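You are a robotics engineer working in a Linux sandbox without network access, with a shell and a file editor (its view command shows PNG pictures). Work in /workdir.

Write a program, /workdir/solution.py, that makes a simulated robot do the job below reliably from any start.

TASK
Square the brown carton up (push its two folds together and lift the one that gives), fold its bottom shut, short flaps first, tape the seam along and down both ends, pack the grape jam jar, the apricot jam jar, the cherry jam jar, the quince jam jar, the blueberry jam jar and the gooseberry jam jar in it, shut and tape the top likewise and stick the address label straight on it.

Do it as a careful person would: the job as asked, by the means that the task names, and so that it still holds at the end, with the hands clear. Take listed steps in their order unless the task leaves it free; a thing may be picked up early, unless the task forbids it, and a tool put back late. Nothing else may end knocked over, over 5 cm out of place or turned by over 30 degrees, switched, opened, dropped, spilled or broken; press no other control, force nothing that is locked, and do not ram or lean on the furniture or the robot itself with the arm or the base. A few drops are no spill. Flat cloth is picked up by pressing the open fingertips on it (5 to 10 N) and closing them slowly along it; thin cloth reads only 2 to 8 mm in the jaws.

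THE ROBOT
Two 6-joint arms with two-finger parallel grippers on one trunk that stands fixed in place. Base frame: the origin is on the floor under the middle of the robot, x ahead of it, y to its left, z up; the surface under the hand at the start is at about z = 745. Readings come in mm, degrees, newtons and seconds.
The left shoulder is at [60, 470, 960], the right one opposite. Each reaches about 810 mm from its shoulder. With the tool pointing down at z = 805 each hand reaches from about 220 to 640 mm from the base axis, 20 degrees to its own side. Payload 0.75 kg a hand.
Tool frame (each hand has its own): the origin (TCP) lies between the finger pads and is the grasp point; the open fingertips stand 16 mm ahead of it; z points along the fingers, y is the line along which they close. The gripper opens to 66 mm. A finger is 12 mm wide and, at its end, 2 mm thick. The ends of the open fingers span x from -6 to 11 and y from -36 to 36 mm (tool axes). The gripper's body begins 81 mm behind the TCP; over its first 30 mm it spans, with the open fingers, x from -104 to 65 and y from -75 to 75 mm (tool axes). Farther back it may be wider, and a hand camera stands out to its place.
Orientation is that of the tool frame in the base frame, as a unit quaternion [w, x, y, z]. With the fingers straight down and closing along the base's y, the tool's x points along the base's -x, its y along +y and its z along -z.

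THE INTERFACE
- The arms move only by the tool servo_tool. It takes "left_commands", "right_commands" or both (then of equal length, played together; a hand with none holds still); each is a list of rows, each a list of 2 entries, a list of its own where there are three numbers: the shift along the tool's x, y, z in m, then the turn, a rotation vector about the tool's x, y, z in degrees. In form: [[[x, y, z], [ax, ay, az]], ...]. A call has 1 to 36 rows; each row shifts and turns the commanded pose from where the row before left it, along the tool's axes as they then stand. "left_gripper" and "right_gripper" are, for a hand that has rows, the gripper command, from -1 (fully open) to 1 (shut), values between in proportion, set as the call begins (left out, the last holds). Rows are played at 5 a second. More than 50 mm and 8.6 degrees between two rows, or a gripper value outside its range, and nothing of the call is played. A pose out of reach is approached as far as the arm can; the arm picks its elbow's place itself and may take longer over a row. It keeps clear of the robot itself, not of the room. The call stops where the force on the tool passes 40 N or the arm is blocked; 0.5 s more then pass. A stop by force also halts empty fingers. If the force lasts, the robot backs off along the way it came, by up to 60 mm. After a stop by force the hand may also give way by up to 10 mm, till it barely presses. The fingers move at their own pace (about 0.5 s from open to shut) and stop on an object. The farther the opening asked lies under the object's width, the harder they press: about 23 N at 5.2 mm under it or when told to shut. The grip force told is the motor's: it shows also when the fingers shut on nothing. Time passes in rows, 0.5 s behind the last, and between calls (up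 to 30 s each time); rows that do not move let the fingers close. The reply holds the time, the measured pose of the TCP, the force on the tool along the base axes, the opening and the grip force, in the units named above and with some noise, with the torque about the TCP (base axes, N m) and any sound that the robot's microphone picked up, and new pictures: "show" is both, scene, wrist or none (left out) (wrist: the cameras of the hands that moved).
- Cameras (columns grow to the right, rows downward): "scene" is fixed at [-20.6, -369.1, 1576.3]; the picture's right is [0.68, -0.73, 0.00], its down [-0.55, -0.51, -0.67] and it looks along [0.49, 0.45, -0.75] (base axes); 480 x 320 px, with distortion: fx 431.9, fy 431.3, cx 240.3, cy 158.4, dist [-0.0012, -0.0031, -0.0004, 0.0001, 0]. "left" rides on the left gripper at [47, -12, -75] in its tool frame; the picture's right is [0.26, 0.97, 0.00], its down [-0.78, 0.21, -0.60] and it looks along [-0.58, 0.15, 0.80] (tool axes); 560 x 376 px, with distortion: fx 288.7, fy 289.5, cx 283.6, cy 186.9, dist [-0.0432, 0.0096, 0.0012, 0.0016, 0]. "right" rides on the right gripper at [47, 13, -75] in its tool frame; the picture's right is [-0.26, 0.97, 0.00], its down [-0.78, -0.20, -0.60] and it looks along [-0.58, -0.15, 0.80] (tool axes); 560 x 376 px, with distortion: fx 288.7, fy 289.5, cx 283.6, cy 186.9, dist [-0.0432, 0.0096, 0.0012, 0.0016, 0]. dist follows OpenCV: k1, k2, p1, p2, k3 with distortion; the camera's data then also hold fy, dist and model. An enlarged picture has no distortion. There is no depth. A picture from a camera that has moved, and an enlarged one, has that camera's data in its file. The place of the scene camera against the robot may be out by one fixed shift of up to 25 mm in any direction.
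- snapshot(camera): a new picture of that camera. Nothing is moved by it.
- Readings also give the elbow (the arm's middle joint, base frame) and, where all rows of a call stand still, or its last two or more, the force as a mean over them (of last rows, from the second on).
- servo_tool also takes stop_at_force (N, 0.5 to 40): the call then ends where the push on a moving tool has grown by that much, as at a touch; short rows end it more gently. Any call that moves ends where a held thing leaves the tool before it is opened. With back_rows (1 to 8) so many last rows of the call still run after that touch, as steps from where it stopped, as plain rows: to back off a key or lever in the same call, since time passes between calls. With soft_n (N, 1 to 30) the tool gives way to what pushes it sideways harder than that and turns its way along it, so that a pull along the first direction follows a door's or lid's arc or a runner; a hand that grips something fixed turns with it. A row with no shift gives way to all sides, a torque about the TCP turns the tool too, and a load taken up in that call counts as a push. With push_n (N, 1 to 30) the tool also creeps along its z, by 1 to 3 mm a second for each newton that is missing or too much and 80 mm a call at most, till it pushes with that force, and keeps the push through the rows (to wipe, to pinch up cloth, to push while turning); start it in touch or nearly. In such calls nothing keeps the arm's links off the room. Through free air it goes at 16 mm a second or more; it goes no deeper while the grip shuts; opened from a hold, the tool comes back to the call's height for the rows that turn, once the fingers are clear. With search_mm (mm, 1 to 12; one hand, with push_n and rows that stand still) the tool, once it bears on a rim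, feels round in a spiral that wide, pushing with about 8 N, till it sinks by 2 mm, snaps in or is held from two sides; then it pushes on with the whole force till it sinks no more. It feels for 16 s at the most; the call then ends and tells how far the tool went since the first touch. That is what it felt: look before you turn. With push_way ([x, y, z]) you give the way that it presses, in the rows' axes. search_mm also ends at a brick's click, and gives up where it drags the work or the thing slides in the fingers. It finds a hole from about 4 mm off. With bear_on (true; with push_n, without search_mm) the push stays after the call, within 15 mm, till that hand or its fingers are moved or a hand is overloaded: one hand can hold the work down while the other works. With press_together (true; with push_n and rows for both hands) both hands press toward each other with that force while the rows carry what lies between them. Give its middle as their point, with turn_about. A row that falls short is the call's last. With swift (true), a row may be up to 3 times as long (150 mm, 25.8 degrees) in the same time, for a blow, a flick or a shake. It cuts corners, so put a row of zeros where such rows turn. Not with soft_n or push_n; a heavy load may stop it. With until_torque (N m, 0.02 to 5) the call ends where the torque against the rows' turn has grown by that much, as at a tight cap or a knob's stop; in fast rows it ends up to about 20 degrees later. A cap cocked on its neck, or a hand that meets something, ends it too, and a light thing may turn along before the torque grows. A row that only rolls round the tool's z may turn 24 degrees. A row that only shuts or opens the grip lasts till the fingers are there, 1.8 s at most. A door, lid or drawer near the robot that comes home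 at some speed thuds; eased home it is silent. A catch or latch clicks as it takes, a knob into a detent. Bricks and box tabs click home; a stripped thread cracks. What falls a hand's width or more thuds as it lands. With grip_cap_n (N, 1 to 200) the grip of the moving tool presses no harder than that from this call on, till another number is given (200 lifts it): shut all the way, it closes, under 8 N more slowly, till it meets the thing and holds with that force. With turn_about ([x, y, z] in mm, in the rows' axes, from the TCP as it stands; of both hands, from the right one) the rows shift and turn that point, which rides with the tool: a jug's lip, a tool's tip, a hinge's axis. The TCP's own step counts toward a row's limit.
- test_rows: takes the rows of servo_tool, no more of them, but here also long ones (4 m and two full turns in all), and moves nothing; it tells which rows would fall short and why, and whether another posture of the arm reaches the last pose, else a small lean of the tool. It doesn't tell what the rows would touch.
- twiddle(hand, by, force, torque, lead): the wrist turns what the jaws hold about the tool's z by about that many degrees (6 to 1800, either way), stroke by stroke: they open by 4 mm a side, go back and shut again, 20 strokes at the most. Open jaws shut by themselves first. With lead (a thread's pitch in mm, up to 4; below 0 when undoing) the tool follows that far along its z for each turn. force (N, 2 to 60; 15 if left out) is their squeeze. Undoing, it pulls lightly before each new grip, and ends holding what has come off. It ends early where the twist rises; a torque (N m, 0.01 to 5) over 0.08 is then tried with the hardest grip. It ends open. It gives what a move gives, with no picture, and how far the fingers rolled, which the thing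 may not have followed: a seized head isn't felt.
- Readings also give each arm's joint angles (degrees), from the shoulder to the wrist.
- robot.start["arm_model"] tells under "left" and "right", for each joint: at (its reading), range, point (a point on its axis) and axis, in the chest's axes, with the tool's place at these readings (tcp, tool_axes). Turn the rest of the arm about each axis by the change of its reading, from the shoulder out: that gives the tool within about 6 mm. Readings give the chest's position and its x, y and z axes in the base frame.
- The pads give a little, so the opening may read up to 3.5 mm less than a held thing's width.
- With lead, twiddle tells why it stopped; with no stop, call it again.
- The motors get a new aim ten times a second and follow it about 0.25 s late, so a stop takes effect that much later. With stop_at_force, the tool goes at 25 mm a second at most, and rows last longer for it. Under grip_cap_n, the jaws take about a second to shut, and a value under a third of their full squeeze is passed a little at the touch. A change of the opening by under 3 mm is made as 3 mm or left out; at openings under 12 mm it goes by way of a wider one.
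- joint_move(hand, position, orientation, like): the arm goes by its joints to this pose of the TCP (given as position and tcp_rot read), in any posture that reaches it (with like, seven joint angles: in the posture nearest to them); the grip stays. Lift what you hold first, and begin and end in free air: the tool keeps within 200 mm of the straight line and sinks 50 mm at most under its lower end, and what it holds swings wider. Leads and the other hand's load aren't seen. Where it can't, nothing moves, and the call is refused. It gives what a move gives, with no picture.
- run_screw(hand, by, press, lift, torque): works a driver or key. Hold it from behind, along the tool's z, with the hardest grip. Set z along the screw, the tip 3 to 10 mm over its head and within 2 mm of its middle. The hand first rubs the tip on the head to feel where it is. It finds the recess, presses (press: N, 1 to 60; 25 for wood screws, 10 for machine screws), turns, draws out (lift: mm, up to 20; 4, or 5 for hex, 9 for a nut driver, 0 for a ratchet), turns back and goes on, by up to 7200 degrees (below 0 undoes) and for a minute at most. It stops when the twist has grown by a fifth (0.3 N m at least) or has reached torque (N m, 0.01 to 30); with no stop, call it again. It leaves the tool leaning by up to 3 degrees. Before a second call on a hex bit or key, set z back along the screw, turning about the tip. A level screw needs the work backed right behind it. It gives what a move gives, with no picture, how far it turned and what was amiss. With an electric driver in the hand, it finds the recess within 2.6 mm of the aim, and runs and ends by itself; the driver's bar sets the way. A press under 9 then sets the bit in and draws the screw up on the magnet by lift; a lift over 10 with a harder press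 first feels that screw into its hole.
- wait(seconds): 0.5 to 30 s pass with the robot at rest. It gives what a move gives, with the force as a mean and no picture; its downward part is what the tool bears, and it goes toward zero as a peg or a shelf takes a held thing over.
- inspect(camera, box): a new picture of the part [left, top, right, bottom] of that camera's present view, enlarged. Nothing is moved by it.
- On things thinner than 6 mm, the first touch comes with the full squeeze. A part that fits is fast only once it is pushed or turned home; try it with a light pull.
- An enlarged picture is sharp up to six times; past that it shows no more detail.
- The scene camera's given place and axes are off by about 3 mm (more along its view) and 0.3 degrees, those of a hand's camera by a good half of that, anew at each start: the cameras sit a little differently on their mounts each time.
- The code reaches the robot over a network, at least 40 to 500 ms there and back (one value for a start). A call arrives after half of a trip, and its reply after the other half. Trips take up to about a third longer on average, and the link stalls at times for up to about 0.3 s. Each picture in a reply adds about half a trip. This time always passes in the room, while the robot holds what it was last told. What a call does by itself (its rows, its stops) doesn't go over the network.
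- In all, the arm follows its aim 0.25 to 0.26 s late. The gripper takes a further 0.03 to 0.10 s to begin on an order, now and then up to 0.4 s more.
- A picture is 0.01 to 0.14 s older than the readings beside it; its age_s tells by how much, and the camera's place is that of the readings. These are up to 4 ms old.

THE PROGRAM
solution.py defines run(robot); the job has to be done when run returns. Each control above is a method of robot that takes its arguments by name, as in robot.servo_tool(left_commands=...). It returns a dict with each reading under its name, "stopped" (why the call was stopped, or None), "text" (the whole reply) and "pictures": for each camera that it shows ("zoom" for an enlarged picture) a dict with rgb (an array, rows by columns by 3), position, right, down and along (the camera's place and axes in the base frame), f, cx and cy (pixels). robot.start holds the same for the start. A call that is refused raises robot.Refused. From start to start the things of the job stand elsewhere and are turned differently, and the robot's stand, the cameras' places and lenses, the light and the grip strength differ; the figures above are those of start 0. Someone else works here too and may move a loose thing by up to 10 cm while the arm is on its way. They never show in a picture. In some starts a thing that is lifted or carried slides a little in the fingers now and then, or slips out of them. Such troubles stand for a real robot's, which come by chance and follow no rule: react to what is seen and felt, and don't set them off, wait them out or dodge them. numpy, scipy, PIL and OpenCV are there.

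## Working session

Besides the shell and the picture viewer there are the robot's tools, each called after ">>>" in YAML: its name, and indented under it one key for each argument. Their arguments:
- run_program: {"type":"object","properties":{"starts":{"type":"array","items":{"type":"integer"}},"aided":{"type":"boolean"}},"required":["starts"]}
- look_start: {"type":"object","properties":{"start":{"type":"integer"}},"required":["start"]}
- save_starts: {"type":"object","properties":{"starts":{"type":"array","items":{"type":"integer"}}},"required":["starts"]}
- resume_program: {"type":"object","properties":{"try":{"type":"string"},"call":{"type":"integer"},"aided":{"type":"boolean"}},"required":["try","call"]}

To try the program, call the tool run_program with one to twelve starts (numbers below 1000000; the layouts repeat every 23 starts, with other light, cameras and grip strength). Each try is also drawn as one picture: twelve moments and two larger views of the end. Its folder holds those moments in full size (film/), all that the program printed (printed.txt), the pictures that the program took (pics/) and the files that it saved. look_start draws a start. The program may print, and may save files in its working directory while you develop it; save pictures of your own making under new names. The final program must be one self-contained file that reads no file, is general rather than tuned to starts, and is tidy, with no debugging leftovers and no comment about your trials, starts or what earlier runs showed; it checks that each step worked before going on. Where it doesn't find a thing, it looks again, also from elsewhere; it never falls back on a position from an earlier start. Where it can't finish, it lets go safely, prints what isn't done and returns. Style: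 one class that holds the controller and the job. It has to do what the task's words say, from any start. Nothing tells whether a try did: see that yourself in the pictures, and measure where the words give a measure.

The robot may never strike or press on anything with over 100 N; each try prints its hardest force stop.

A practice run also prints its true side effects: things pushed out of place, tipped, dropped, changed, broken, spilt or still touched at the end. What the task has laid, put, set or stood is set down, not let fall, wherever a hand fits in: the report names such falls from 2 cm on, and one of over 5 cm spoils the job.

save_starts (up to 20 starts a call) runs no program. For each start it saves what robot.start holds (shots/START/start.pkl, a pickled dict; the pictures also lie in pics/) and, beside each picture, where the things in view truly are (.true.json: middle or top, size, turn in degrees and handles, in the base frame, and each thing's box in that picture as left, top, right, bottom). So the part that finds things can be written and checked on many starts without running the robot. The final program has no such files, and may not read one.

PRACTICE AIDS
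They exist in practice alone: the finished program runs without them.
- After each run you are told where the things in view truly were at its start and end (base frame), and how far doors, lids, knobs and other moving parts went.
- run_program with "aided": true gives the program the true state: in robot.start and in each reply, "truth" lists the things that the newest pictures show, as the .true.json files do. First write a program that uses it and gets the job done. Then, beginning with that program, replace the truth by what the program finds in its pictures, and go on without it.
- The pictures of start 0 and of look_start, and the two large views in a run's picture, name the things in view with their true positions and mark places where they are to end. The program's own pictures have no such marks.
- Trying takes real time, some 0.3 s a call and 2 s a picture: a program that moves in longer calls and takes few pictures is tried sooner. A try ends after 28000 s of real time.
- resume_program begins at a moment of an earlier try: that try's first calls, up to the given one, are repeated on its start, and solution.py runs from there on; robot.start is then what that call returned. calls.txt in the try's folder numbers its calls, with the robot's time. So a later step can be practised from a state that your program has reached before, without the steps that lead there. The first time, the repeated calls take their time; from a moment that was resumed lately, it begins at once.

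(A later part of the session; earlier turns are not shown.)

```bash
cd /workdir && cat p1_geo.py
```

```text
"""Set up a flat carton, pack six jam jars in it, tape it shut and label it."""
from contextlib import suppress
from functools import cache, partial
from heapq import heappop, heappush
from itertools import product, takewhile

import cv2
import numpy as np
from scipy.spatial.transform import Rotation

HANDS = ("left", "right")
SIDE = {"left": -1, "right": 1}
EX, EY, EZ = np.eye(3)
TABLE = 745.0

# The arm: its six joints leave out the third reading, which never moves.
LIMITS = np.array([[-175, 175], [-104, 70], [2, 178], [-175, 175], [-105, 126], [-175, 175.0]])
PEDESTAL, UPPER_ARM, FOREARM, HAND, ELBOW_BEND = 127.0, 305.94, 300.0, 199.7, 11.31
FRICTION = np.array([0.245, 0.19, 0.41, 0.09, 0.09, 0.26])
FRICTION_OF_LOAD = np.array([0, 0.37, 0, 0, 0, 0])
SOFTNESS = np.array([0.65, 0.169, 0.144, 0.58, 0.412, 0.93])
LEVERS = np.array([8, 8, 6, 3, 3.5, 0.8])
TIP = np.array([3, 0, 16.0])
NO_LOAD = 0.0, np.zeros(3), np.zeros((0, 3))

# The carton: half its inner length and width, its board, and its flaps (long, short).
LONG, SHORT, BOARD = 100.0, 70.0, 3.5
HINGE, FLAP = (48.5, 44.5), (70.0, 71.0)
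OPEN, SPRUNG, SHUT = (0, 0, 0, 0), (52, 85, 52, 85), (90, 90, 90, 90)
WORK_YAW = -36.5
CARTON_SPREAD = np.array([15, 15, 8, 0, 10, 12, 12, 12, 12, 2, 2, 2, 2])
FLAT_SPREAD = CARTON_SPREAD * (np.arange(13) < 3)
# Where along the flat's edges the hands may squeeze it.
ALONGS = range(-70, 136, 34)

# The jars in the order of packing, and where they go in the carton.
JARS = ("grape", "apricot", "cherry", "quince", "blueberry", "gooseberry")
SLOTS = ((1, -1), (-1, -1), (1, 1), (-1, 1), (0, -1), (0, 1))
JAR_RADIUS, JAR_HEIGHT, LID_LEVEL = 25.0, 57.0, TABLE + 67

# The tape gun in its own frame: from the middle of the handle, x toward the roller and z along the roll's axis.
ROLL, ROLLER = np.array([129, 25.5, 0.0]), np.array([234.5, -34, 0.0])
GRASP = np.array([48, -7, 34.0])
GUN_LEVEL, GUN_MASS, GUN_CENTRE = TABLE + 29, 0.62, np.array([109, 28, 0.0])
# The outline of the roller's way round the carton: along the seam, above it, and the gun's tilt.
TAPE_WAY = ((135, 50, -19), (130, -35, -18), (118, -35, -13), (116, -10, -13), (109, 16, -19), (-40, 12, -25),
            (-108, 12, -45), (-131, -4, -51), (-127, -14, -55), (-121, -40, -55), (-114, -42, -36), (-145, 30, -30),
            (0, 55, -25))

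LABEL_LENGTH, LABEL_WIDTH, LABEL_LEVEL = 114.0, 76.0, TABLE + 75

# Colours, as log ratios of red to green and green to blue: the table's, and for others their angle in that plane,
# how far it may be off and their least depth.
WOOD = np.array([0.33, 0.38])
HUES = {"grape": (-52, 40, 0.1), "apricot": (65, 18, 0.45), "cherry": (7, 28, 0.2), "quince": (86, 18, 0.3),
        "blueberry": (-116, 35, 0.15), "gooseberry": (120, 30, 0.2), "red": (7, 30, 0.2)}


# ---------------------------------------------------------------------- vectors and poses

def vec(*a):
    return np.array(a, float)


def unit(v):
    return np.asarray(v, float) / np.linalg.norm(v)


def rot(axis, degrees=1.0):
    return cv2.Rodrigues(np.asarray(axis, float) * np.radians(degrees))[0]


def rotvec(R):
    return Rotation.from_matrix(R).as_rotvec(degrees=True)


def cos(degrees):
    return np.cos(np.radians(degrees))


def sin(degrees):
    return np.sin(np.radians(degrees))


def wrap(degrees):
    return (degrees + 180) % 360 - 180


def heading(yaw):
    return vec(cos(yaw), sin(yaw), 0)


def yaw_of(way):
    return np.degrees(np.arctan2(way[1], way[0]))


def slant(toward, lean):
    """The way down, leaning by so many degrees toward a level way."""
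    return toward * sin(lean) - EZ * cos(lean)


def frame(z, x=None, y=None):
    """Axes with the given z, and x or y as near as may be to the one given."""
    z = unit(z)
    if x is None:
        x = np.cross(y, z)
    x = unit(x - z * (z @ x))
    return np.c_[x, np.cross(z, x), z]


def down(yaw=0.0, pitch=0.0, roll=0.0):
    """Tool axes with the fingers down; a negative pitch leans them toward the yaw's way."""
    return rot(EZ, yaw) @ rot(EY, pitch) @ rot(EX, roll) @ np.diag([-1.0, 1, -1])


def tips_at(point, R):
    """The pose that has the middle of the fingertips at the point."""
    return point - R @ TIP, R


def moved(pose, by):
    return pose[0] + by, pose[1]


def backed(pose, distance):
    return moved(pose, -distance * pose[1][:, 2])


def behind(pose):
    """By how much the wrist is farther back than the robot's own body allows near the table."""
    return 178 - (pose[0] - HAND * pose[1][:, 2])[0]


def ahead(pose):
    return moved(pose, max(0, behind(pose)) * EX)


def fork(point, way, lean, side, roll, width):
    """The rear finger's pad at the point, to push along a level way; the hand leans back, and aside by `side`."""
    R = rot(way, side) @ frame(slant(way, lean), x=roll * np.cross(way, EZ))
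    across = R[:, 1] * np.sign(R[:, 1] @ way)
    return tips_at(point + across * width / 2 + 6 * abs(sin(side)) * EZ, R)


def claw(point, way, aside, rise, roll):
    """One open finger's pad at the point, facing along the way and upward; the hand comes in from aside."""
    face = (way * cos(12) - aside * sin(12)) * cos(22) + EZ * sin(22)
    level = unit(np.cross(EZ, face))
    level *= np.sign(level @ aside)
    upward = np.cross(face, level)
    back = level * cos(rise) + upward * np.sign(upward[2]) * sin(rise)
    R = frame(-back * cos(5) - face * sin(5), y=roll * (face * cos(5) - back * sin(5)))
    return tips_at(point + R @ vec(-6 * np.sign(R[:, 0] @ way), 33 * roll, 0), R)


def looking(hand, target, yaw, rise, distance):
    """The pose from which the hand's camera sees the target between the open fingers."""
    way, camera = slant(heading(yaw), 90 - rise), vec(47, 12.5 * SIDE[hand], -75)
    R = frame(way, y=heading(yaw + 90)) @ frame(6 * EZ - camera, y=EY).T
    return target - distance * way - R @ camera, R


def line(start, waypoints, step=30.0, turn=6.0, about=TIP):
    """Poses along straight legs, on which the tool point `about` moves evenly."""
    (p0, R0), poses = start, []
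    for p, R in waypoints:
        v, a, b = rotvec(R0.T @ R), p0 + R0 @ about, p + R @ about
        n = int(np.ceil(max(1, np.linalg.norm(p - p0) / step, np.linalg.norm(v) / turn)))
        for t in np.arange(1, n + 1) / n:
            Rt = R0 @ rot(v, t)
            poses.append((a + (b - a) * t - Rt @ about, Rt))
        p0, R0 = p, R
    return poses


def best(options, score, enough=10.0):
    """The first option that scores enough, else the best one, with its score."""
    top = None, -9999.0
    for option in options:
        value = score(option)
        if value >= enough:
            return option, value
        if value > top[1] + 0.3:
            top = option, value
    return top


# ---------------------------------------------------------------------- the arms

def arm_at(hand, tilt=(0, 0)):
    """An arm's side, shoulder and base axes, with its pedestal tilted about x and y."""
    axes = rot((*tilt, 0))
    return SIDE[hand], vec(60, -470 * SIDE[hand], 960 - PEDESTAL) + PEDESTAL * axes[:, 2], axes


AS_READ = {hand: arm_at(hand) for hand in HANDS}


def chain(arm, q):
    """Elbow, wrist, tool axes and joint axes at these joint angles."""
    s, shoulder, base = arm
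    R1 = base @ rot(EZ, s * q[0])
    R3 = R1 @ rot(EY, q[1] + q[2])
    R4 = R3 @ rot(EZ, s * q[3])
    R = R4 @ rot(EY, q[4]) @ rot(EZ, s * q[5])
    elbow = shoulder + R1 @ vec(sin(q[1] + ELBOW_BEND), 0, cos(q[1] + ELBOW_BEND)) * UPPER_ARM
    axes = np.array([s * R1[:, 2], R1[:, 1], R1[:, 1], s * R3[:, 2], R4[:, 1], s * R[:, 2]])
    return elbow, elbow + R3[:, 2] * FOREARM, R, axes


def fk(arm, q):
    _, wrist, R, _ = chain(arm, q)
    return wrist + R[:, 2] * HAND, R


def ik(arm, pose, near=None, flip=0):
    """Joint angles for a pose: those nearest to `near`, else with the given wrist flip; None if out of reach."""
    (s, shoulder, base), (p, R) = arm, pose
    w = (p - R[:, 2] * HAND - shoulder) @ base
    d = np.linalg.norm(w)
    if not 60 < d < UPPER_ARM + FOREARM - 1:
        return None
    lift = np.degrees(np.arccos((UPPER_ARM**2 + d * d - FOREARM**2) / (2 * UPPER_ARM * d)))
    bend = np.degrees(np.arccos((UPPER_ARM**2 + FOREARM**2 - d * d) / (2 * UPPER_ARM * FOREARM)))
    q1, q2, q3 = yaw_of(w), np.degrees(np.arccos(w[2] / d)) - lift - ELBOW_BEND, 180 - bend + ELBOW_BEND
    M = (base @ rot(EZ, q1) @ rot(EY, q2 + q3)).T @ R
    q4, q5, q6 = yaw_of(M[:, 2]), np.degrees(np.arccos(np.clip(M[2, 2], -1, 1))), yaw_of((-M[2, 0], M[2, 1]))
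    both = [vec(s * q1, q2, q3, s * q4, q5, s * q6),
            vec(s * q1, q2, q3, s * wrap(q4 + 180), -q5, s * wrap(q6 + 180))]
    if near is None:
        return both[flip]
    return min((near + wrap(q - near) for q in both), key=lambda q: abs(q - near).sum())


def follow(arm, poses, q):
    """Joint angles along the poses, going on from q; None if one is out of reach."""
    angles = []
    for pose in poses:
        q = None if q is None else ik(arm, pose, q)
        if q is None:
            return None
        angles.append(q)
    return np.array(angles)


def margin(q):
    """Degrees left to the nearest joint limit."""
    return -999.0 if q is None else min((q - LIMITS[:, 0]).min(), (LIMITS[:, 1] - q).min())


def comfort(angles):
    """How far a run of joint angles keeps from the limits, a straight wrist and a straight elbow."""
    if angles is None:
        return -999.0
    return 2 * min(margin(angles) - 6, (angles[:, 4] * np.sign(angles[0, 4])).min() - 10, angles[:, 2].min() - 28)


def sag(arm, q, load, push):
    """Degrees by which each joint gives way to gravity and to the tool's push.

    The load is a mass and its place in the tool; the push is a force in the base frame and its place in the tool.
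    """
    elbow, wrist, R, axes = chain(arm, q)
    shoulder, weight = arm[1], -9.81 * EZ
    forces = [((shoulder + elbow) / 2, 0.55 * weight), ((elbow + wrist) / 2, 0.78 * weight),
              (wrist + R @ vec(-9, 0, 95), 0.87 * weight), (wrist + R @ (load[1] + HAND * EZ), load[0] * weight),
              (wrist + R @ (push[3:] + HAND * EZ), -push[:3])]
    places, forces = np.array(forces).transpose(1, 0, 2)
    pivots = zip([shoulder] * 2 + [elbow] + [wrist] * 3, (0, 0, 1, 2, 2, 2), axes)
    return SOFTNESS * [np.cross(places[k:] - pivot, forces[k:]).sum(0) @ axis for pivot, k, axis in pivots] / 1000


# ---------------------------------------------------------------------- shapes and distances

def block(low, high, place=(0, 0, 0), axes=np.eye(3)):
    """A box from corner to corner in the given frame, as its middle, axes and half sizes."""
    low, high = vec(*low), vec(*high)
    return place + axes @ (low + high) / 2, axes, abs(high - low) / 2


def skin(blocks, spacing=20.0):
    """Points all over the faces of the blocks."""
    points = []
    for middle, axes, half in blocks:
        grid = np.stack(np.meshgrid(*[np.linspace(-1, 1, 2 + int(2 * h / spacing)) for h in half]), -1).reshape(-1, 3)
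        points.append(middle + (grid[abs(grid).max(1) == 1] * half) @ axes.T)
    return np.concatenate(points)


def gaps(points, blocks):
    """Each point's distance from the nearest block; negative inside one."""
    out = np.full(len(points), 99.0)
    centre, radius = (points.max(0) + points.min(0)) / 2, np.linalg.norm(np.ptp(points, axis=0)) / 2
    for middle, axes, half in blocks:
        if (abs((centre - middle) @ axes) - half).max() < radius + 40:
            d = abs((points - middle) @ axes) - half
            out = np.minimum(out, np.sqrt((np.maximum(d, 0) ** 2).sum(1)) + np.minimum(d.max(1), 0))
    return out


# The gripper's body in the tool frame: rail, hand camera, depth camera and motor.
BODY = [block((-22, -75, -108), (22, 75, -81)), block((20, -28, -104), (65, 28, -76)),
        block((-104, -23, -147), (-40, 23, -103)), block((-42, -32, -200), (28, 32, -108))]
BODY_SKIN = skin(BODY, 24)
PLATFORM = block((-300, -700, 774), (184, 700, 845))
TABLE_TOP = block((0, -900, TABLE - 99), (999, 900, TABLE))
GUN = [block((-65, -11, -15), (70, 11, 15)), block((70, -30, -29), (180, 78, 29)),
       block((150, -47, -29), (246, 0, 29))]


def bulk(name, x):
    """Blocks round the named thing, given its place and its yaw (of a jar: the height of its lid)."""
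    place, axes = vec(*x[:2], TABLE), rot(EZ, x[2])
    if name in JARS:
        return [block((-23, -23, 0), (23, 23, x[2] - TABLE), place)]
    return {"tape gun": [(place + axes @ middle + (GUN_LEVEL - TABLE) * EZ, axes, half) for middle, _, half in GUN],
            "label": [block((-33, -60, 0), (85, 60, 75), place, axes), block((-60, -41, 50), (57, 41, 76), place, axes)],
            "board": [block((-135, -90, -30), (135, 90, 10), place, axes)],
            "leaflet": [block((0, -210, 0), (20, 210, 282), place, axes @ rot(EY, 20))]}[name]


def finger_skin(width):
    """Points on the edges of both tapered fingers, from their tips back."""
    t = np.linspace(0, 90, 10)
    x, inner, outer = np.minimum(6 + 0.33 * t, 30), 0.09 * t, np.minimum(2 + 0.42 * t, 24)
    return np.stack([np.c_[TIP[0] + a * x, b * (width / 2 + y), TIP[2] - t]
                     for a in (-1, 1) for b in (-1, 1) for y in (inner, outer)], 1).reshape(-1, 3)


def clearance(arm, q, blocks, width=66.0):
    """The distance of hand and forearm from the blocks; only the fingers may come down to the table."""
    elbow, wrist, R, _ = chain(arm, q)
    hand = wrist + (np.r_[BODY_SKIN, finger_skin(width)] + HAND * EZ) @ R.T
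    return min(gaps(hand, blocks).min(), gaps(np.linspace(wrist, elbow, 9), blocks).min() - 42,
               hand[:len(BODY_SKIN), 2].min() - TABLE)


def arm_blocks(arm, q):
    elbow, wrist, R, _ = chain(arm, q)
    p = wrist + HAND * R[:, 2]
    return [(p + R @ middle, R, half) for middle, _, half in BODY] + [
        block((-20, -45, -81), (20, 45, -20), p, R),
        block((-40, -40, -30), (40, 40, FOREARM), wrist, frame(elbow - wrist, x=EZ + 0.01))]


# ---------------------------------------------------------------------- the jars

def jar_axis(x):
    """The way from a jar's foot to its lid. Its state is its lid's x and y, its yaw, its lid's z, and its tilt."""
    return -slant(-heading(x[2]), x[4])


def jar_middle(x):
    return x[[0, 1, 3]] - (JAR_HEIGHT / 2 - 5) * jar_axis(x)


def across_jar(middle, yaw, lean, roll):
    """The jaws on both sides of a jar's middle, leaning toward the yaw's way."""
    R = frame(slant(heading(yaw), lean), y=roll * heading(yaw + 90))
    return tips_at(middle + TIP[2] * R[:, 2], R)


# ---------------------------------------------------------------------- the carton

def carton(x, y, yaw, roll=0, skew=90, upper=OPEN, lower=OPEN):
    """A carton's state. Its own z runs from the lower to the upper flaps; `skew` is 90 when it is square.

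    The flaps are given by how far they are folded in, on the walls at its -y, +x, +y and -x.
    """
    return vec(x, y, yaw, roll, skew, *upper, *lower)


def carton_corners(state):
    side = vec(cos(state[4]), sin(state[4]), 0)
    return [a * LONG * EX + b * SHORT * side for a, b in ((-1, -1), (1, -1), (1, 1), (-1, 1))]


def own_plates(state):
    """The four walls and the eight flaps as blocks, in the carton's own frame."""
    corners, walls, flaps = carton_corners(state), [], [[], []]
    for k in range(4):
        a, b = corners[k], corners[(k + 1) % 4]
        half, hinge = (LONG, SHORT)[k % 2], HINGE[k % 2]
        along = (b - a) / (2 * half)
        axes = np.array([[along[0], -along[1], 0], [along[1], along[0], 0], [0, 0, 1]])
        middle = (a + b) / 2 - BOARD / 2 * axes[:, 1]
        walls.append((middle, axes, vec(half, BOARD / 2, hinge)))
        for end, sign in enumerate((1, -1)):
            turned = axes @ rot(EX, -sign * state[5 + 4 * end + k])
            flaps[end].append((middle + sign * (hinge * EZ + FLAP[k % 2] / 2 * turned[:, 2]), turned,
                               vec(half - 2, BOARD / 2, FLAP[k % 2] / 2)))
    return walls + flaps[0] + flaps[1]


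def carton_pose(state, own=None):
    """The carton's middle and axes as it rests on the table."""
    K = rot(EZ, state[2]) @ rot(EX, state[3])
    lowest = min(K[2] @ middle - abs(K[2] @ axes) @ half for middle, axes, half in own or own_plates(state))
    return vec(state[0], state[1], TABLE - lowest), K


def plates(state):
    own = own_plates(state)
    M, K = carton_pose(state, own)
    return [(M + K @ middle, K @ axes, half) for middle, axes, half in own]


def hinge_of(M, way, long):
    """The middle of the upper hinge whose flap folds along the way."""
    return M - ((SHORT if long else LONG) + BOARD / 2) * way + HINGE[not long] * EZ


def on_flap(M, way, long, angle, radius):
    """A point on the outside of that flap, folded in by the angle."""
    return hinge_of(M, way, long) + rot(np.cross(EZ, way), angle) @ (radius * EZ - BOARD / 2 * way)


def pinching(state, flap, angle, radius, along, lean, roll):
    """The jaws on an upper flap of the upright carton, from above and leaning along the flap."""
    middle, axes, half = plates(state)[flap]
    way, edge = axes[:, 1], -axes[:, 0]
    turn = rot(edge, angle)
    return tips_at(middle + half[2] * EZ + turn @ (radius * EZ + along * edge),
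                   turn @ frame(slant(edge, lean), y=roll * way))


def changed(state, place=None, yaw=None, roll=None, skew=None, upper=None):
    new = state.copy()
    for part, value in ((slice(2), place), (2, yaw), (3, roll), (4, skew), (slice(5, 9), upper)):
        if value is not None:
            new[part] = value
    return new


def opened(flat):
    """The flat as it springs back once its far fold has been raised."""
    return changed(flat, flat[:2] - 15 * heading(flat[2])[:2], skew=39)


def is_shut(state, lower=False):
    return state[5 + 4 * lower:9 + 4 * lower].min() > 72


def plainest(state):
    """The same carton, told so that a lying open one has a skew under 90, and a flat one has no bent flaps."""
    x, y, yaw, roll, skew = state[:5]
    if roll > 45 and skew > 100 and not is_shut(state, lower=True):
        return plainest(carton(x, y, wrap(yaw + 180), roll, 180 - skew, state[[9, 12, 11, 10]], state[[5, 8, 7, 6]]))
    return carton(x, y, yaw, roll, np.clip(skew, 1.5, 15)) if skew < 15 else state


def postures(state):
    """The ways in which the carton may have come to rest, were it let fall or knocked over."""
    x, y, yaw = state[:3]
    if not is_shut(state) and not is_shut(state, lower=True):
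        return [carton(x, y, yaw, *posture) for posture in ((90, 2), (90, 40), (90, 85), (0, 40), (0, 90), (0, 140))]
    return [carton(x, y, yaw, upper=upper, lower=lower) for upper, lower in ((SHUT, OPEN), (OPEN, SHUT), (SHUT, SHUT))] + [
        carton(x, y, yaw, 90, lower=SHUT)]


def outline(*states):
    return np.concatenate([skin(plates(state), 40) for state in states])


def ground(state):
    """The point of the table under the carton's middle, and the level ways along and across the carton."""
    return vec(state[0], state[1], TABLE), heading(state[2]), heading(state[2] + 90)


def diagonal(skew):
    """The length of the diagonal between the two folds, and its angle from the long walls."""
    half = LONG * EX + SHORT * heading(skew)
    return 2 * np.linalg.norm(half), yaw_of(half)


# ---------------------------------------------------------------------- how the hands meet the carton

def squeezing(hand, turn, along, roll, state, gap=0, up=0):
    """Both open fingers against the edge of the flat that faces this way from its length."""
    middle, out, edge = ground(changed(state, yaw=state[2] + turn))
    half = LONG + SHORT + 2 if turn % 180 == 0 else HINGE[0] + FLAP[0]
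    out = out * -SIDE[hand]
    return tips_at(middle + along * edge + (half + gap + 6) * out + (up + 1) * EZ, frame(slant(-out, 8), x=roll * out))


def pinning(side, state, along, lean, turn, roll, across, height):
    """The shut fingers, aslant, on the ledge by which the flat's lower flap juts out on the right (side 1) or left.

    Once they are on it, the hand leans back out of the way of the rising walls.
    """
    middle, u, v = ground(state)
    v = side * v
    way = rot(EZ, side * turn) @ v
    R = frame(slant(way, np.interp(across, (104, 108), (47, lean))), x=roll * np.cross(way, EZ))
    return tips_at(middle + along * u - (across + 1 + 6 * abs(sin(turn))) * v + (height + 1.4) * EZ, R)


def hooking(side, aside, rise, state, angle, beyond=0, radius=2 * SHORT):
    """One finger behind the flat's far fold, which has risen by the angle."""
    middle, u, v = ground(state)
    point = middle + (LONG - SHORT + beyond + radius * cos(angle)) * u + side * aside * v + radius * sin(angle) * EZ
    return claw(point, -u, side * v, rise, side)


def fold_line(state):
    """The yaw of the line through the standing tube's two folds, from right to left."""
    return (state[2] + diagonal(state[4])[1]) % 180


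def cradling(hand, state, skew, gap=0, width=26):
    """The half-open jaws round a fold of the standing tube, as it is squeezed from this state to that skew."""
    length, angle = diagonal(skew)
    out = -SIDE[hand] * heading(fold_line(state) - angle + skew / 2)
    point = vec(*state[:2], TABLE + 138) - SIDE[hand] * (length / 2 + gap) * heading(fold_line(state))
    R = frame(slant(-out, 60), x=-EZ)
    depth = (width / 2 * cos(skew / 2) - BOARD) / sin(skew / 2)
    return tips_at(point - depth * out + 6 * R[:, 0] * np.sign(R[:, 0] @ out), R)


def carrying(start, end, lift, flap, along, turn, pitch, roll):
    """Poses that take an upper long flap in the jaws, lift the carton by it and set it down in another state.

    The jaws bend the flap outward: by the pitch as they take it, and then by as much as the carton's weight does.
    """
    own, outward = own_plates(start), (flap - 1) * EY
    point = own[flap][0] + vec(along, 0, HINGE[0] + 14)

    def holding(share, bend):
        (M, K), bent = carton_pose(start + (end - start) * share, own), rot(np.cross(EZ, outward), bend)
        return tips_at(M + K @ point, K @ bent @ frame(rot(EY, turn) @ -EZ, y=roll * EY))

    taking, down_again = holding(0, pitch), moved(holding(1, 8), 3 * EZ + 10 * rot(EZ, end[2]) @ outward)
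    held = [moved(holding(share, 10), lift * EZ) for share in np.linspace(max(pitch - 10, 0) / 90, 1, 10)]
    landing = moved(down_again, 14 * EZ - 14 * rot(EZ, end[2]) @ outward)
    return [moved(taking, 75 * carton_pose(start, own)[1][:, 2]), taking, *held, landing, down_again, backed(down_again, 80)]


def folding(M, way, long, width, along, lean, side, roll, angle, radius, out=0):
    """A finger's pad on the outside of a flap."""
    point = on_flap(M, way, long, angle, radius) + along * np.cross(EZ, way) - out * way
    return fork(point, way, lean, side, roll, width)


def creeping(M, way, along, side, roll, angle, radius, out=0, lean=None):
    """The shut fingers on the outside of a long flap, with the hand far over to one end of it."""
    edge = np.cross(EZ, way)
    lean = np.interp(angle, (0, 90), (28, 10)) if lean is None else lean
    point = on_flap(M, way, True, angle, radius) + along * edge - out * way + 6 * sin(side) * EZ
    return tips_at(point, rot(edge, -lean) @ frame(slant(edge, side), y=roll * way))


def tipping(hand, roll, point, yaw, swing, gap):
    """A finger's pad on an end wall, level with the point."""
    way = -SIDE[hand] * heading(yaw)
    R = rot(heading(yaw), -swing) @ frame(slant(way, 30), x=roll * heading(yaw + 90))
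    return tips_at(point - (LONG + BOARD + gap) * way + 33 * R[:, 1] * np.sign(R[:, 1] @ way), R)


def gun_axes(u, tilt):
    """The gun's axes as it runs against the way u, roller down; a negative tilt has the roller trail."""
    x, z = slant(-u, tilt), np.cross(u, EZ)
    return np.c_[x, np.cross(z, x), z]
```

```bash
cd /workdir && cat p2_img.py p2b_fit.py
```

```text
# ---------------------------------------------------------------------- pictures

def project(view, points):
    """Pixels of base-frame points in a view; points behind the camera land far outside."""
    X = (np.asarray(points, float) - view["C"]) @ view["R"]
    z = np.maximum(X[..., 2], 1e-3)
    x, y = np.clip(X[..., 0] / z, -2, 2), np.clip(X[..., 1] / z, -2, 2)
    k1, k2, p1, p2, _ = view["dist"]
    r2 = x * x + y * y
    g = 1 + k1 * r2 + k2 * r2 * r2
    return np.stack([view["cx"] + view["f"] * (x * g + 2 * p1 * x * y + p2 * (r2 + 2 * x * x)),
                     view["cy"] + view["fy"] * (y * g + p1 * (r2 + 2 * y * y) + 2 * p2 * x * y)], -1)


def sample(image, pixels, nearest=False):
    """The image's values at an array of pixels; zero outside."""
    u = np.asarray(pixels, np.float32)
    if not u.size:
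        return np.zeros(u.shape[:-1] + image.shape[2:])
    flat = u if u.ndim == 3 else u.reshape(1, -1, 2)
    out = cv2.remap(image, flat[..., 0], flat[..., 1], cv2.INTER_NEAREST if nearest else cv2.INTER_LINEAR)
    return out.reshape(u.shape[:-1] + image.shape[2:])


def clear_of_fingers(rgb):
    """Mask of a hand's picture without the large black shapes at its lower rim."""
    level = cv2.GaussianBlur(rgb.max(2), (0, 0), 1.5)
    dark = (level < 0.27 * np.percentile(level, 85)).astype(np.uint8)
    _, parts = cv2.connectedComponents(cv2.morphologyEx(dark, cv2.MORPH_OPEN, np.ones((5, 5))))
    rim = np.r_[parts[-1], parts[110:, 0], parts[110:, -1]]
    return cv2.erode(1 - np.isin(parts, rim[rim > 0]).astype(np.uint8), np.ones((7, 7)), borderValue=0)


def camera_pose(view, errors):
    """Where a hand's camera truly is, given the errors of the joints' zeros, of its seat and of the pedestal."""
    p, R = fk(arm_at(view["hand"], errors[12:]), view["q"] + errors[:6])
    place, axes = view["in_tool"]
    return p + R @ (place + errors[6:9]), R @ rot(errors[9:12]) @ axes


def table_features(view):
    """SIFT features of the view laid flat on the table: places, rays and descriptors."""
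    cell, height = 1.25, TABLE + 5

    def laid(low, high, pitch):
        x, y = np.meshgrid(np.arange(low[0], high[0], pitch), np.arange(low[1], high[1], pitch))
        plane = np.stack([x, y, np.full(x.shape, height)], -1)
        pixels, near = project(view, plane), np.linalg.norm(plane - view["C"], axis=-1) < 2 * (view["C"][2] - TABLE)
        return plane, pixels, sample(cv2.erode(view["clear"], np.ones((7, 7))), pixels, nearest=True) * near

    plane, _, mask = laid((170, -750), (900, 750), 10)
    if mask.sum() < 50:
        return None
    plane, pixels, mask = laid(plane[mask > 0].min(0), plane[mask > 0].max(0), cell)
    flat = sample(cv2.cvtColor(view["rgb"], cv2.COLOR_RGB2GRAY), pixels)
    sift = cv2.SIFT_create(contrastThreshold=0.01, edgeThreshold=12)
    keys = {(round(k.pt[0]), round(k.pt[1])): k for k in sift.detect(flat, mask) if k.size > 3}
    for key in keys.values():
        key.angle = 0
    keys, descriptors = sift.compute(flat, list(keys.values()))
    if len(keys) < 10:
        return None
    places = plane[0, 0] + cell * np.array([(*k.pt, 0) for k in keys])
    return places, (places - view["C"]) @ view["R"], np.sqrt(descriptors / descriptors.sum(1, keepdims=True))


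def matched_rays(one, other):
    """Pairs of rays to the same marks on the table, from the features of two views."""
    distance = np.sqrt(np.maximum(2 - 2 * one[2] @ other[2].T, 0))
    distance[np.linalg.norm(one[0][:, None] - other[0], axis=2) > 95] = 2
    nearest, two = distance.argmin(1), np.partition(distance, 1, axis=1)
    mutual = distance.argmin(0)[nearest] == np.arange(len(nearest))
    i = np.flatnonzero(mutual & (two[:, 0] < np.minimum(0.85 * two[:, 1], 0.55)))
    if len(i) >= 10:
        _, inliers = cv2.findHomography(one[0][i, :2], other[0][nearest[i], :2], cv2.RANSAC, 2.5)
        if inliers is not None and inliers.sum() >= 10:
            i = i[inliers[:, 0] > 0][:80]
            return np.stack([one[1][i], other[1][nearest[i]]], 1)
    return np.zeros((0, 2, 3))


def common_marks(views):
    """For each mark that two views share: the numbers of those views, and their rays to it."""
    features = [(k, found) for k, found in enumerate(map(table_features, views)) if found]
    matches = [((a, b), matched_rays(one, other)) for a, one in features for b, other in features if b < a]
    pairs = np.array([pair for pair, rays in matches for _ in rays])
    if len(pairs) < 200:
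        raise RuntimeError("the table shows too few marks")
    return pairs, np.concatenate([rays for _, rays in matches])


# ---------------------------------------------------------------------- colours

def log_colours(rgb):
    """Log brightness, and the log ratios of red to green and of green to blue."""
    r, g, b = np.log(cv2.GaussianBlur(rgb.astype(np.float32), (0, 0), 0.7) + 6).transpose(2, 0, 1)
    return np.stack([(r + g) / 2, r - g, g - b], -1)


def table_tint(views):
    """By how much a camera's colour ratios on the table differ from those of its wood in white light."""
    x, y = np.meshgrid(np.arange(280, 600, 8), np.arange(-600, 600, 8))
    plane, seen = np.stack([x, y, np.full_like(x, TABLE)], -1), []
    for view in views:
        pixels = project(view, plane)
        seen.append(sample(log_colours(view["rgb"]), pixels)[sample(view["clear"], pixels, nearest=True) > 0, 1:])
    red, yellow = np.concatenate(seen).T
    red, excess = red[red > 0.13], (yellow - red)[red > 0.13]
    wood = excess < np.percentile(excess, 20)
    for _ in range(6):
        wood = abs(excess - np.median(excess[wood])) < 0.05
    return np.median(red[wood]) + vec(0, np.median(excess[wood])) - WOOD


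def likeness(view, colour):
    """How much each pixel looks like the named colour (0 to 1), and then its log colours; the view keeps the last."""
    if view.get("colour") != colour:
        light, red, yellow = (log_colours(view["rgb"]) - np.float32([0, *view["tint"]])).transpose(2, 0, 1)
        depth = np.hypot(red, yellow)
        if colour == "card":
            tests = (yellow - 0.92 * red - 0.1) / 0.09, (red - 0.04) / 0.05, light - 2.6
        elif colour == "white":
            tests = (0.22 - depth) / 0.1, (light - np.percentile(light, 85) + 0.45) / 0.3
        else:
            hue, width, least = HUES[colour]
            tests = 2 - 2 * abs(wrap(np.degrees(np.arctan2(yellow, red)) - hue)) / width, (depth - least) / 0.15, light - 3
        image = np.stack([np.prod(np.clip(tests, 0, 1), 0), light, red, yellow], -1).astype(np.float32)
        view.update(colour=colour, likeness=image)
    return view["likeness"]


# ---------------------------------------------------------------------- fitting sheets to pictures
# A sheet is a block whose faces look along its y. A shape makes sheets of a row of numbers: x, y, yaw and more.

def level(middle, yaw, length, width, thickness=0.1):
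    return middle, rot(EZ, yaw) @ rot(EX, 90), vec(length, thickness, width) / 2


def disc(middle, radius, thickness):
    return [level(middle, yaw, 2 * radius, 0.27 * radius, thickness) for yaw in range(0, 180, 15)]


def lid_shape(x):
    return disc(x - 5 * EZ, JAR_RADIUS - 1, 10)


def jar_part(x, start=-5, end=5):
    """A slice of a jar in any posture, measured along its axis from the middle of the lid."""
    axes = frame(jar_axis(x), y=heading(x[2] + 90))
    return [(x[[0, 1, 3]] + axes @ middle, axes @ turned, half)
            for middle, turned, half in disc((start + end) / 2 * EZ, JAR_RADIUS - 1, end - start)]


def gun_shape(x):
    middle, axes = vec(*x[:2], GUN_LEVEL), rot(EZ, x[2])
    return [level(middle + 5 * axes[:, 0], x[2], 134, 22, 20), *disc(middle + axes @ ROLL + 26 * EZ, 38, 0.1)]


def label_shape(x, height=LABEL_LEVEL):
    return [level(vec(*x[:2], height), x[2], LABEL_LENGTH, LABEL_WIDTH)]


def board_shape(x):
    return [level(vec(*x[:2], TABLE + 5), x[2], 270, 180, 10)]


def leaflet_shape(x):
    return [block((-210, 0, 0), (210, 2, 282), vec(*x[:2], TABLE), rot(EZ, x[2] - 90) @ rot(EX, -20))]


LOOKS = {"tape gun": ("red", gun_shape), "label": ("white", label_shape), "board": ("card", board_shape),
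         "leaflet": ("white", leaflet_shape), **{name: (name, lid_shape) for name in JARS}}


def first_hits(origin, ways, blocks):
    """For rays along unit ways: the number of the first block met (-1 for none), and how far off it is."""
    middles, axes, halves = map(np.array, zip(*blocks))
    start = np.einsum("bj,bjk->bk", origin - middles, axes)
    step = 1 / (np.einsum("nj,bjk->nbk", ways, axes, optimize=True) + 1e-9)
    near, far = (-start * step - halves * abs(step)).max(2), (-start * step + halves * abs(step)).min(2)
    distance = np.where((near < far) & (near > 0), near, 9999)
    return np.where(distance.min(1) < 9999, distance.argmin(1), -1), distance.min(1)


@cache
def rim_of(length, width):
    """Points round a rectangle of these half sizes in the plane of x and z, and the outward ways there."""
    def spaced(half):
        return np.linspace(-half, half, 2 * max(1, round(half / 6)) + 1)[1::2]

    return np.array([(a * length, 0, t, a, 0, 0) for a in (-1, 1) for t in spaced(width)]
                    + [(t, 0, a * width, 0, 0, a) for a in (-1, 1) for t in spaced(length)])


def rims(sheets):
    """Points round the sheets: the number of each one's sheet, its place and its outward way."""
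    parts = [(k, middle, axes, rim_of(half[0], half[2])) for k, (middle, axes, half) in enumerate(sheets)]
    return (np.concatenate([[k] * len(rim) for k, _, _, rim in parts]),
            np.concatenate([middle + rim[:, :3] @ axes.T for _, middle, axes, rim in parts]),
            np.concatenate([rim[:, 3:] @ axes.T for _, _, axes, rim in parts]))


def seen_edges(origin, sheets, others=()):
    """The rim points that show as edges from a place: their numbers, places and ways across, and which are outline."""
    owner, points, outward = rims(sheets)
    _, axes, halves = map(np.array, zip(*sheets))
    normals, rays = axes[owner, :, 1], points - origin
    distance = np.linalg.norm(rays, axis=1, keepdims=True)
    across = np.cross(rays, np.cross(outward, normals))
    across *= (np.sign((across * outward).sum(1)) / np.linalg.norm(across, axis=1))[:, None]
    points = points + across * (halves[owner, 1] * abs((across * normals).sum(1)))[:, None]
    front, depth = first_hits(origin, (points - across - origin) / distance, [*sheets, *others])
    behind, beyond = first_hits(origin, (points + 3 * across - origin) / distance, sheets)
    flush = (behind >= 0) & (abs(beyond - distance[:, 0]) < 25) & (abs((axes[behind, :, 1] * normals).sum(1)) > 0.96)
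    i = np.flatnonzero(((front == owner) | (depth > distance[:, 0] - 8)) & ~flush)
    return i, points[i], across[i], behind[i] < 0


def edge_offsets(view, colour, points, across, outline, reach):
    """Each point's pixel, mm per pixel across its edge, how far that way the picture has an edge, and how clear."""
    pixels = project(view, points)
    normal = project(view, points + across) - pixels
    scale = np.linalg.norm(normal, axis=1, keepdims=True)
    normal, steps = normal / scale, np.arange(-16, 17) * np.maximum(0.7, reach * scale / 7)
    lines = pixels[:, None] + steps[..., None] * normal[:, None]
    profile = sum(sample(likeness(view, colour), lines + t * normal[:, None, ::-1] * (1, -1)) for t in range(-4, 5, 2)) / 5
    drop = 0.4 * (profile[:, :-4] - profile[:, 4:]) + 0.6 * (profile[:, 1:-3] - profile[:, 3:-1])
    contrast, steps = np.tanh(np.linalg.norm(drop[..., 1:], axis=-1) / 0.3), steps[:, 2:-2]
    strength = np.where(outline[:, None], 0.7 * drop[..., 0] + 0.3 * contrast, 0.7 * contrast).clip(0)
    weights = (strength * np.exp(-0.5 * (steps / (reach * scale + 0.7)) ** 2)) ** 6 + 1e-30
    weights *= abs(np.arange(steps.shape[1]) - weights.argmax(1)[:, None]) <= 2
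    weights /= weights.sum(1, keepdims=True)
    return pixels, normal / scale, (weights * steps).sum(1) / scale[:, 0], (weights * strength).sum(1)


def fit(views, colour, shape, start, spread, others=(), reaches=(10, 7, 5, 4, 3, 2, 2)):
    """Move the shape's numbers, by about their spread at most, till its edges lie on those in the views.

    Gives the numbers, and for each edge point in sight how well the pictures bear it out (0 to 1).
    """
    x, free, support = vec(*start), np.flatnonzero(spread), []
    for reach in reaches:
        sheets, support = shape(x), []
        moves = np.array([rims(shape(x + 0.1 * np.eye(len(x))[k]))[1] for k in free]) / 0.1 - rims(sheets)[1] / 0.1
        stiffness = vec(*spread)[free] ** -2
        H, pull = np.diag(stiffness), (start - x)[free] * stiffness
        for view in views:
            found = seen_edges(view["C"], sheets, [*others, *view["arm"]])
            clear = sample(view["clear"], project(view, found[1]), nearest=True) > 0
            if clear.any():
                i, points, across, outline = (part[clear] for part in found)
                pixels, normal, offset, strength = edge_offsets(view, colour, points, across, outline, reach)
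                J = ((project(view, points + moves[:, i]) - pixels) * normal).sum(2)
                weight = 0.3 * strength**2 / (reach**2 / 2 + offset**2)
                H, pull = H + J * weight @ J.T, pull + J @ (weight * offset)
                foreign = sample(likeness(view, colour), project(view, points - 5 * across))[:, 0] < 0.15
                support += list(np.where(foreign & outline & (colour == "card"), -0.3,
                                         np.minimum(strength / 0.45, 1) * np.exp(-(offset / 3.5) ** 2)))
        x[free] += np.linalg.solve(H, pull)
    return x, np.array(support)


def merit(support):
    """How much speaks for a fit, less what speaks against it."""
    return (support - 0.35).sum()


def likeliest(fits, lead=0):
    """The fit with the most merit, given the first one's lead."""
    return fits[np.argmax([merit(support) + lead * (k == 0) for k, (_, support) in enumerate(fits)])]


def borne_out(support):
    return support.sum() / (len(support) + 3)


def search(views, colour, shape, guess, span, turns, taken, pitch=8):
    """The three likeliest starts for a fit, from a sweep of the shape's outline over turns and places not taken."""
    grid = np.mgrid[-span:span + 1:pitch, -span:span + 1:pitch, :1].reshape(3, -1).T
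    for place in taken:
        grid = grid[np.linalg.norm(grid[:, :2] + guess[:2] - place[:2], axis=1) > 40]
    images = [np.where(view["clear"], likeness(view, colour)[..., 0] + 1, -99).astype(np.float32) for view in views]
    found = []
    for turn in turns:
        x, total = guess + turn * np.eye(len(guess))[2], -1e-6 * (grid**2).sum(1)
        sheets = shape(x)
        for view, image in zip(views, images):
            _, points, across, outline = seen_edges(view["C"], sheets)
            inside, outside = (sample(image, project(view, grid[:, None] + (points + side * pitch * across)[outline]), True)
                               for side in (-0.7, 0.7))
            total += np.where(np.minimum(inside, outside) > 0, inside - outside, 0).sum(1)
        x[:2] += grid[total.argmax(), :2]
        found.append((total.max(), x))
    return [x for _, x in sorted(found, key=lambda pair: -pair[0])[:3]]


def locate(views, colour, shape, guess, spread, span, turns=(0,), others=(), lead=None, taken=()):
    """The best fit of the shape within the span and the turns of the guess, which itself counts if it has a lead."""
    starts = [guess] * bool(lead) + search(views, colour, shape, guess, span, turns, taken)
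    return likeliest([fit(views, colour, shape, start, spread, others) for start in starts], lead or 0)


def locate_jar(views, name, guess, span, taken):
    """The best fit of a jar's lid, with the jar upright, on its side or upside down; its body hides part of the lid."""
    fits = []
    for tilt, height, turns in ((0, 57, (0,)), (180, 10, (0,)), (90, 30, range(0, 180, 20))):
        lying = tilt == 90
        for x in search(views, name, jar_part, vec(*guess[:2], 0, TABLE + height, tilt), span, turns, taken):
            for start in [x, x + vec(0, 0, 180, 0, 0)][:1 + lying]:
                fits.append(fit(views, name, jar_part, start, (10, 10, 12 * lying, 5, 0), jar_part(start, -50, -10)))
    return likeliest(fits)


def carton_spread(state):
    """How far each of the carton's numbers may be off; the flaps of a flat or shut one stay as they are."""
    return CARTON_SPREAD * ((np.arange(13) < 5) | (state[4] > 15 and not is_shut(state)))


def fit_carton(views, guesses, others, span=110, turns=(0, -8, 8, -16, 16)):
    """The carton's state that suits the views best, near one of the guesses or with another skew and other flaps."""
    def from_(start):
        return fit(views, "card", plates, start, carton_spread(start), others)

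    def scan(k, values):
        one = np.arange(13) == k
        trials = [fit(views, "card", plates, np.where(one, value, found[0]), one * 12, others, (7, 4, 2)) for value in values]
        return likeliest([found, from_(likeliest(trials)[0])], 7)

    found = likeliest([locate(views, "card", plates, guess, carton_spread(guess), span, turns, others, 3)
                       for guess in guesses], 12)
    found = scan(4, range(5, 140, 15))
    if carton_spread(found[0])[5]:
        for k in range(5, 9):
            found = scan(k, range(-30, 106, 15))
    for jolt in np.random.default_rng(0).normal(0, 0.35, (8, 13)) * CARTON_SPREAD * (np.arange(13) < 5):
        found = likeliest([found, from_(found[0] + jolt)], 2)
    return from_(plainest(found[0]))


def slots_in(views, flat):
    """How much darker than the card beside them the places are where the flat's upper side should have its slots."""
    middle, u, v = ground(flat)
    across, along = np.arange(-11, 12) + SHORT - LONG, np.arange(58, 110, 4)
    depths = []
    for view, side in product(views, (-1, 1)):
        pixels = project(view, middle + 2 * BOARD * EZ + across[:, None, None] * u + side * along[:, None] * v)
        if sample(view["clear"], pixels, nearest=True).all():
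            light = sample(likeness(view, "card"), pixels)[..., 1].mean(1)
            depths.append((np.minimum(light[:-8], light[8:]) - light[4:-4]).max())
    return np.mean(depths or 0)


def seat_of(x):
    """The point of the gun at the TCP and the tool's axes, in the gun's frame, from that point's x and z and the pitch."""
    return vec(x[0], 0, x[1]), down(0, -x[2])


def fit_seat(view):
    """How the gun sits in the jaws: roughly by the red patch that its handle makes, then by the handle's edges.

    The handle is so near the camera that it is fitted at five times its size.
    """
    def patch(x):
        point, R = seat_of(x)
        points = 5 * (edges - point) @ R
        rays = (points - near["C"]) @ near["R"]
        hull = cv2.convexHull(project(near, points[abs(rays[:, :2]).max(1) < 1.9 * rays[:, 2]]).astype(np.int32))
        return redness[cv2.fillConvexPoly(np.zeros(redness.shape, np.uint8), hull, 1) > 0].sum()

    def handle(x):
        point, R = seat_of(x)
        return [(5 * (middle - point) @ R, R.T @ axes, 5 * half)
                for middle, axes, half in (level(vec(20, 0, 17), 0, 98, 13), block((-29, 10.9, -13), (67, 11, 12)))]

    (p, R), colours = view["tool"], likeness(view, "red")
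    near = {**view, "C": 5 * (view["C"] - p) @ R, "R": R.T @ view["R"], "arm": []}
    edges = np.array([(x, a * y, b * z) for x, a, b, (y, z) in product(range(-65, 70, 2), (-1, 1), (-1, 1), ((11, 12), (6, 17)))])
    light, red = colours[..., 1], colours[..., 2] - colours[..., 3]
    redness = np.where(red > np.maximum(0.25, 14 * np.exp(-light)), 1, -np.clip(light - 3, 0, 0.6))
    starts = [max((vec(47, z, pitch) for pitch in np.arange(-25, 66, 1.5)), key=patch) for z in range(-11, 26, 2)]
    return likeliest([fit([near], "red", handle, start, (3, 2, 2), reaches=(10, 7, 5, 3, 2))
                      for start in sorted(starts, key=patch, reverse=True)[:4]], 1)
```

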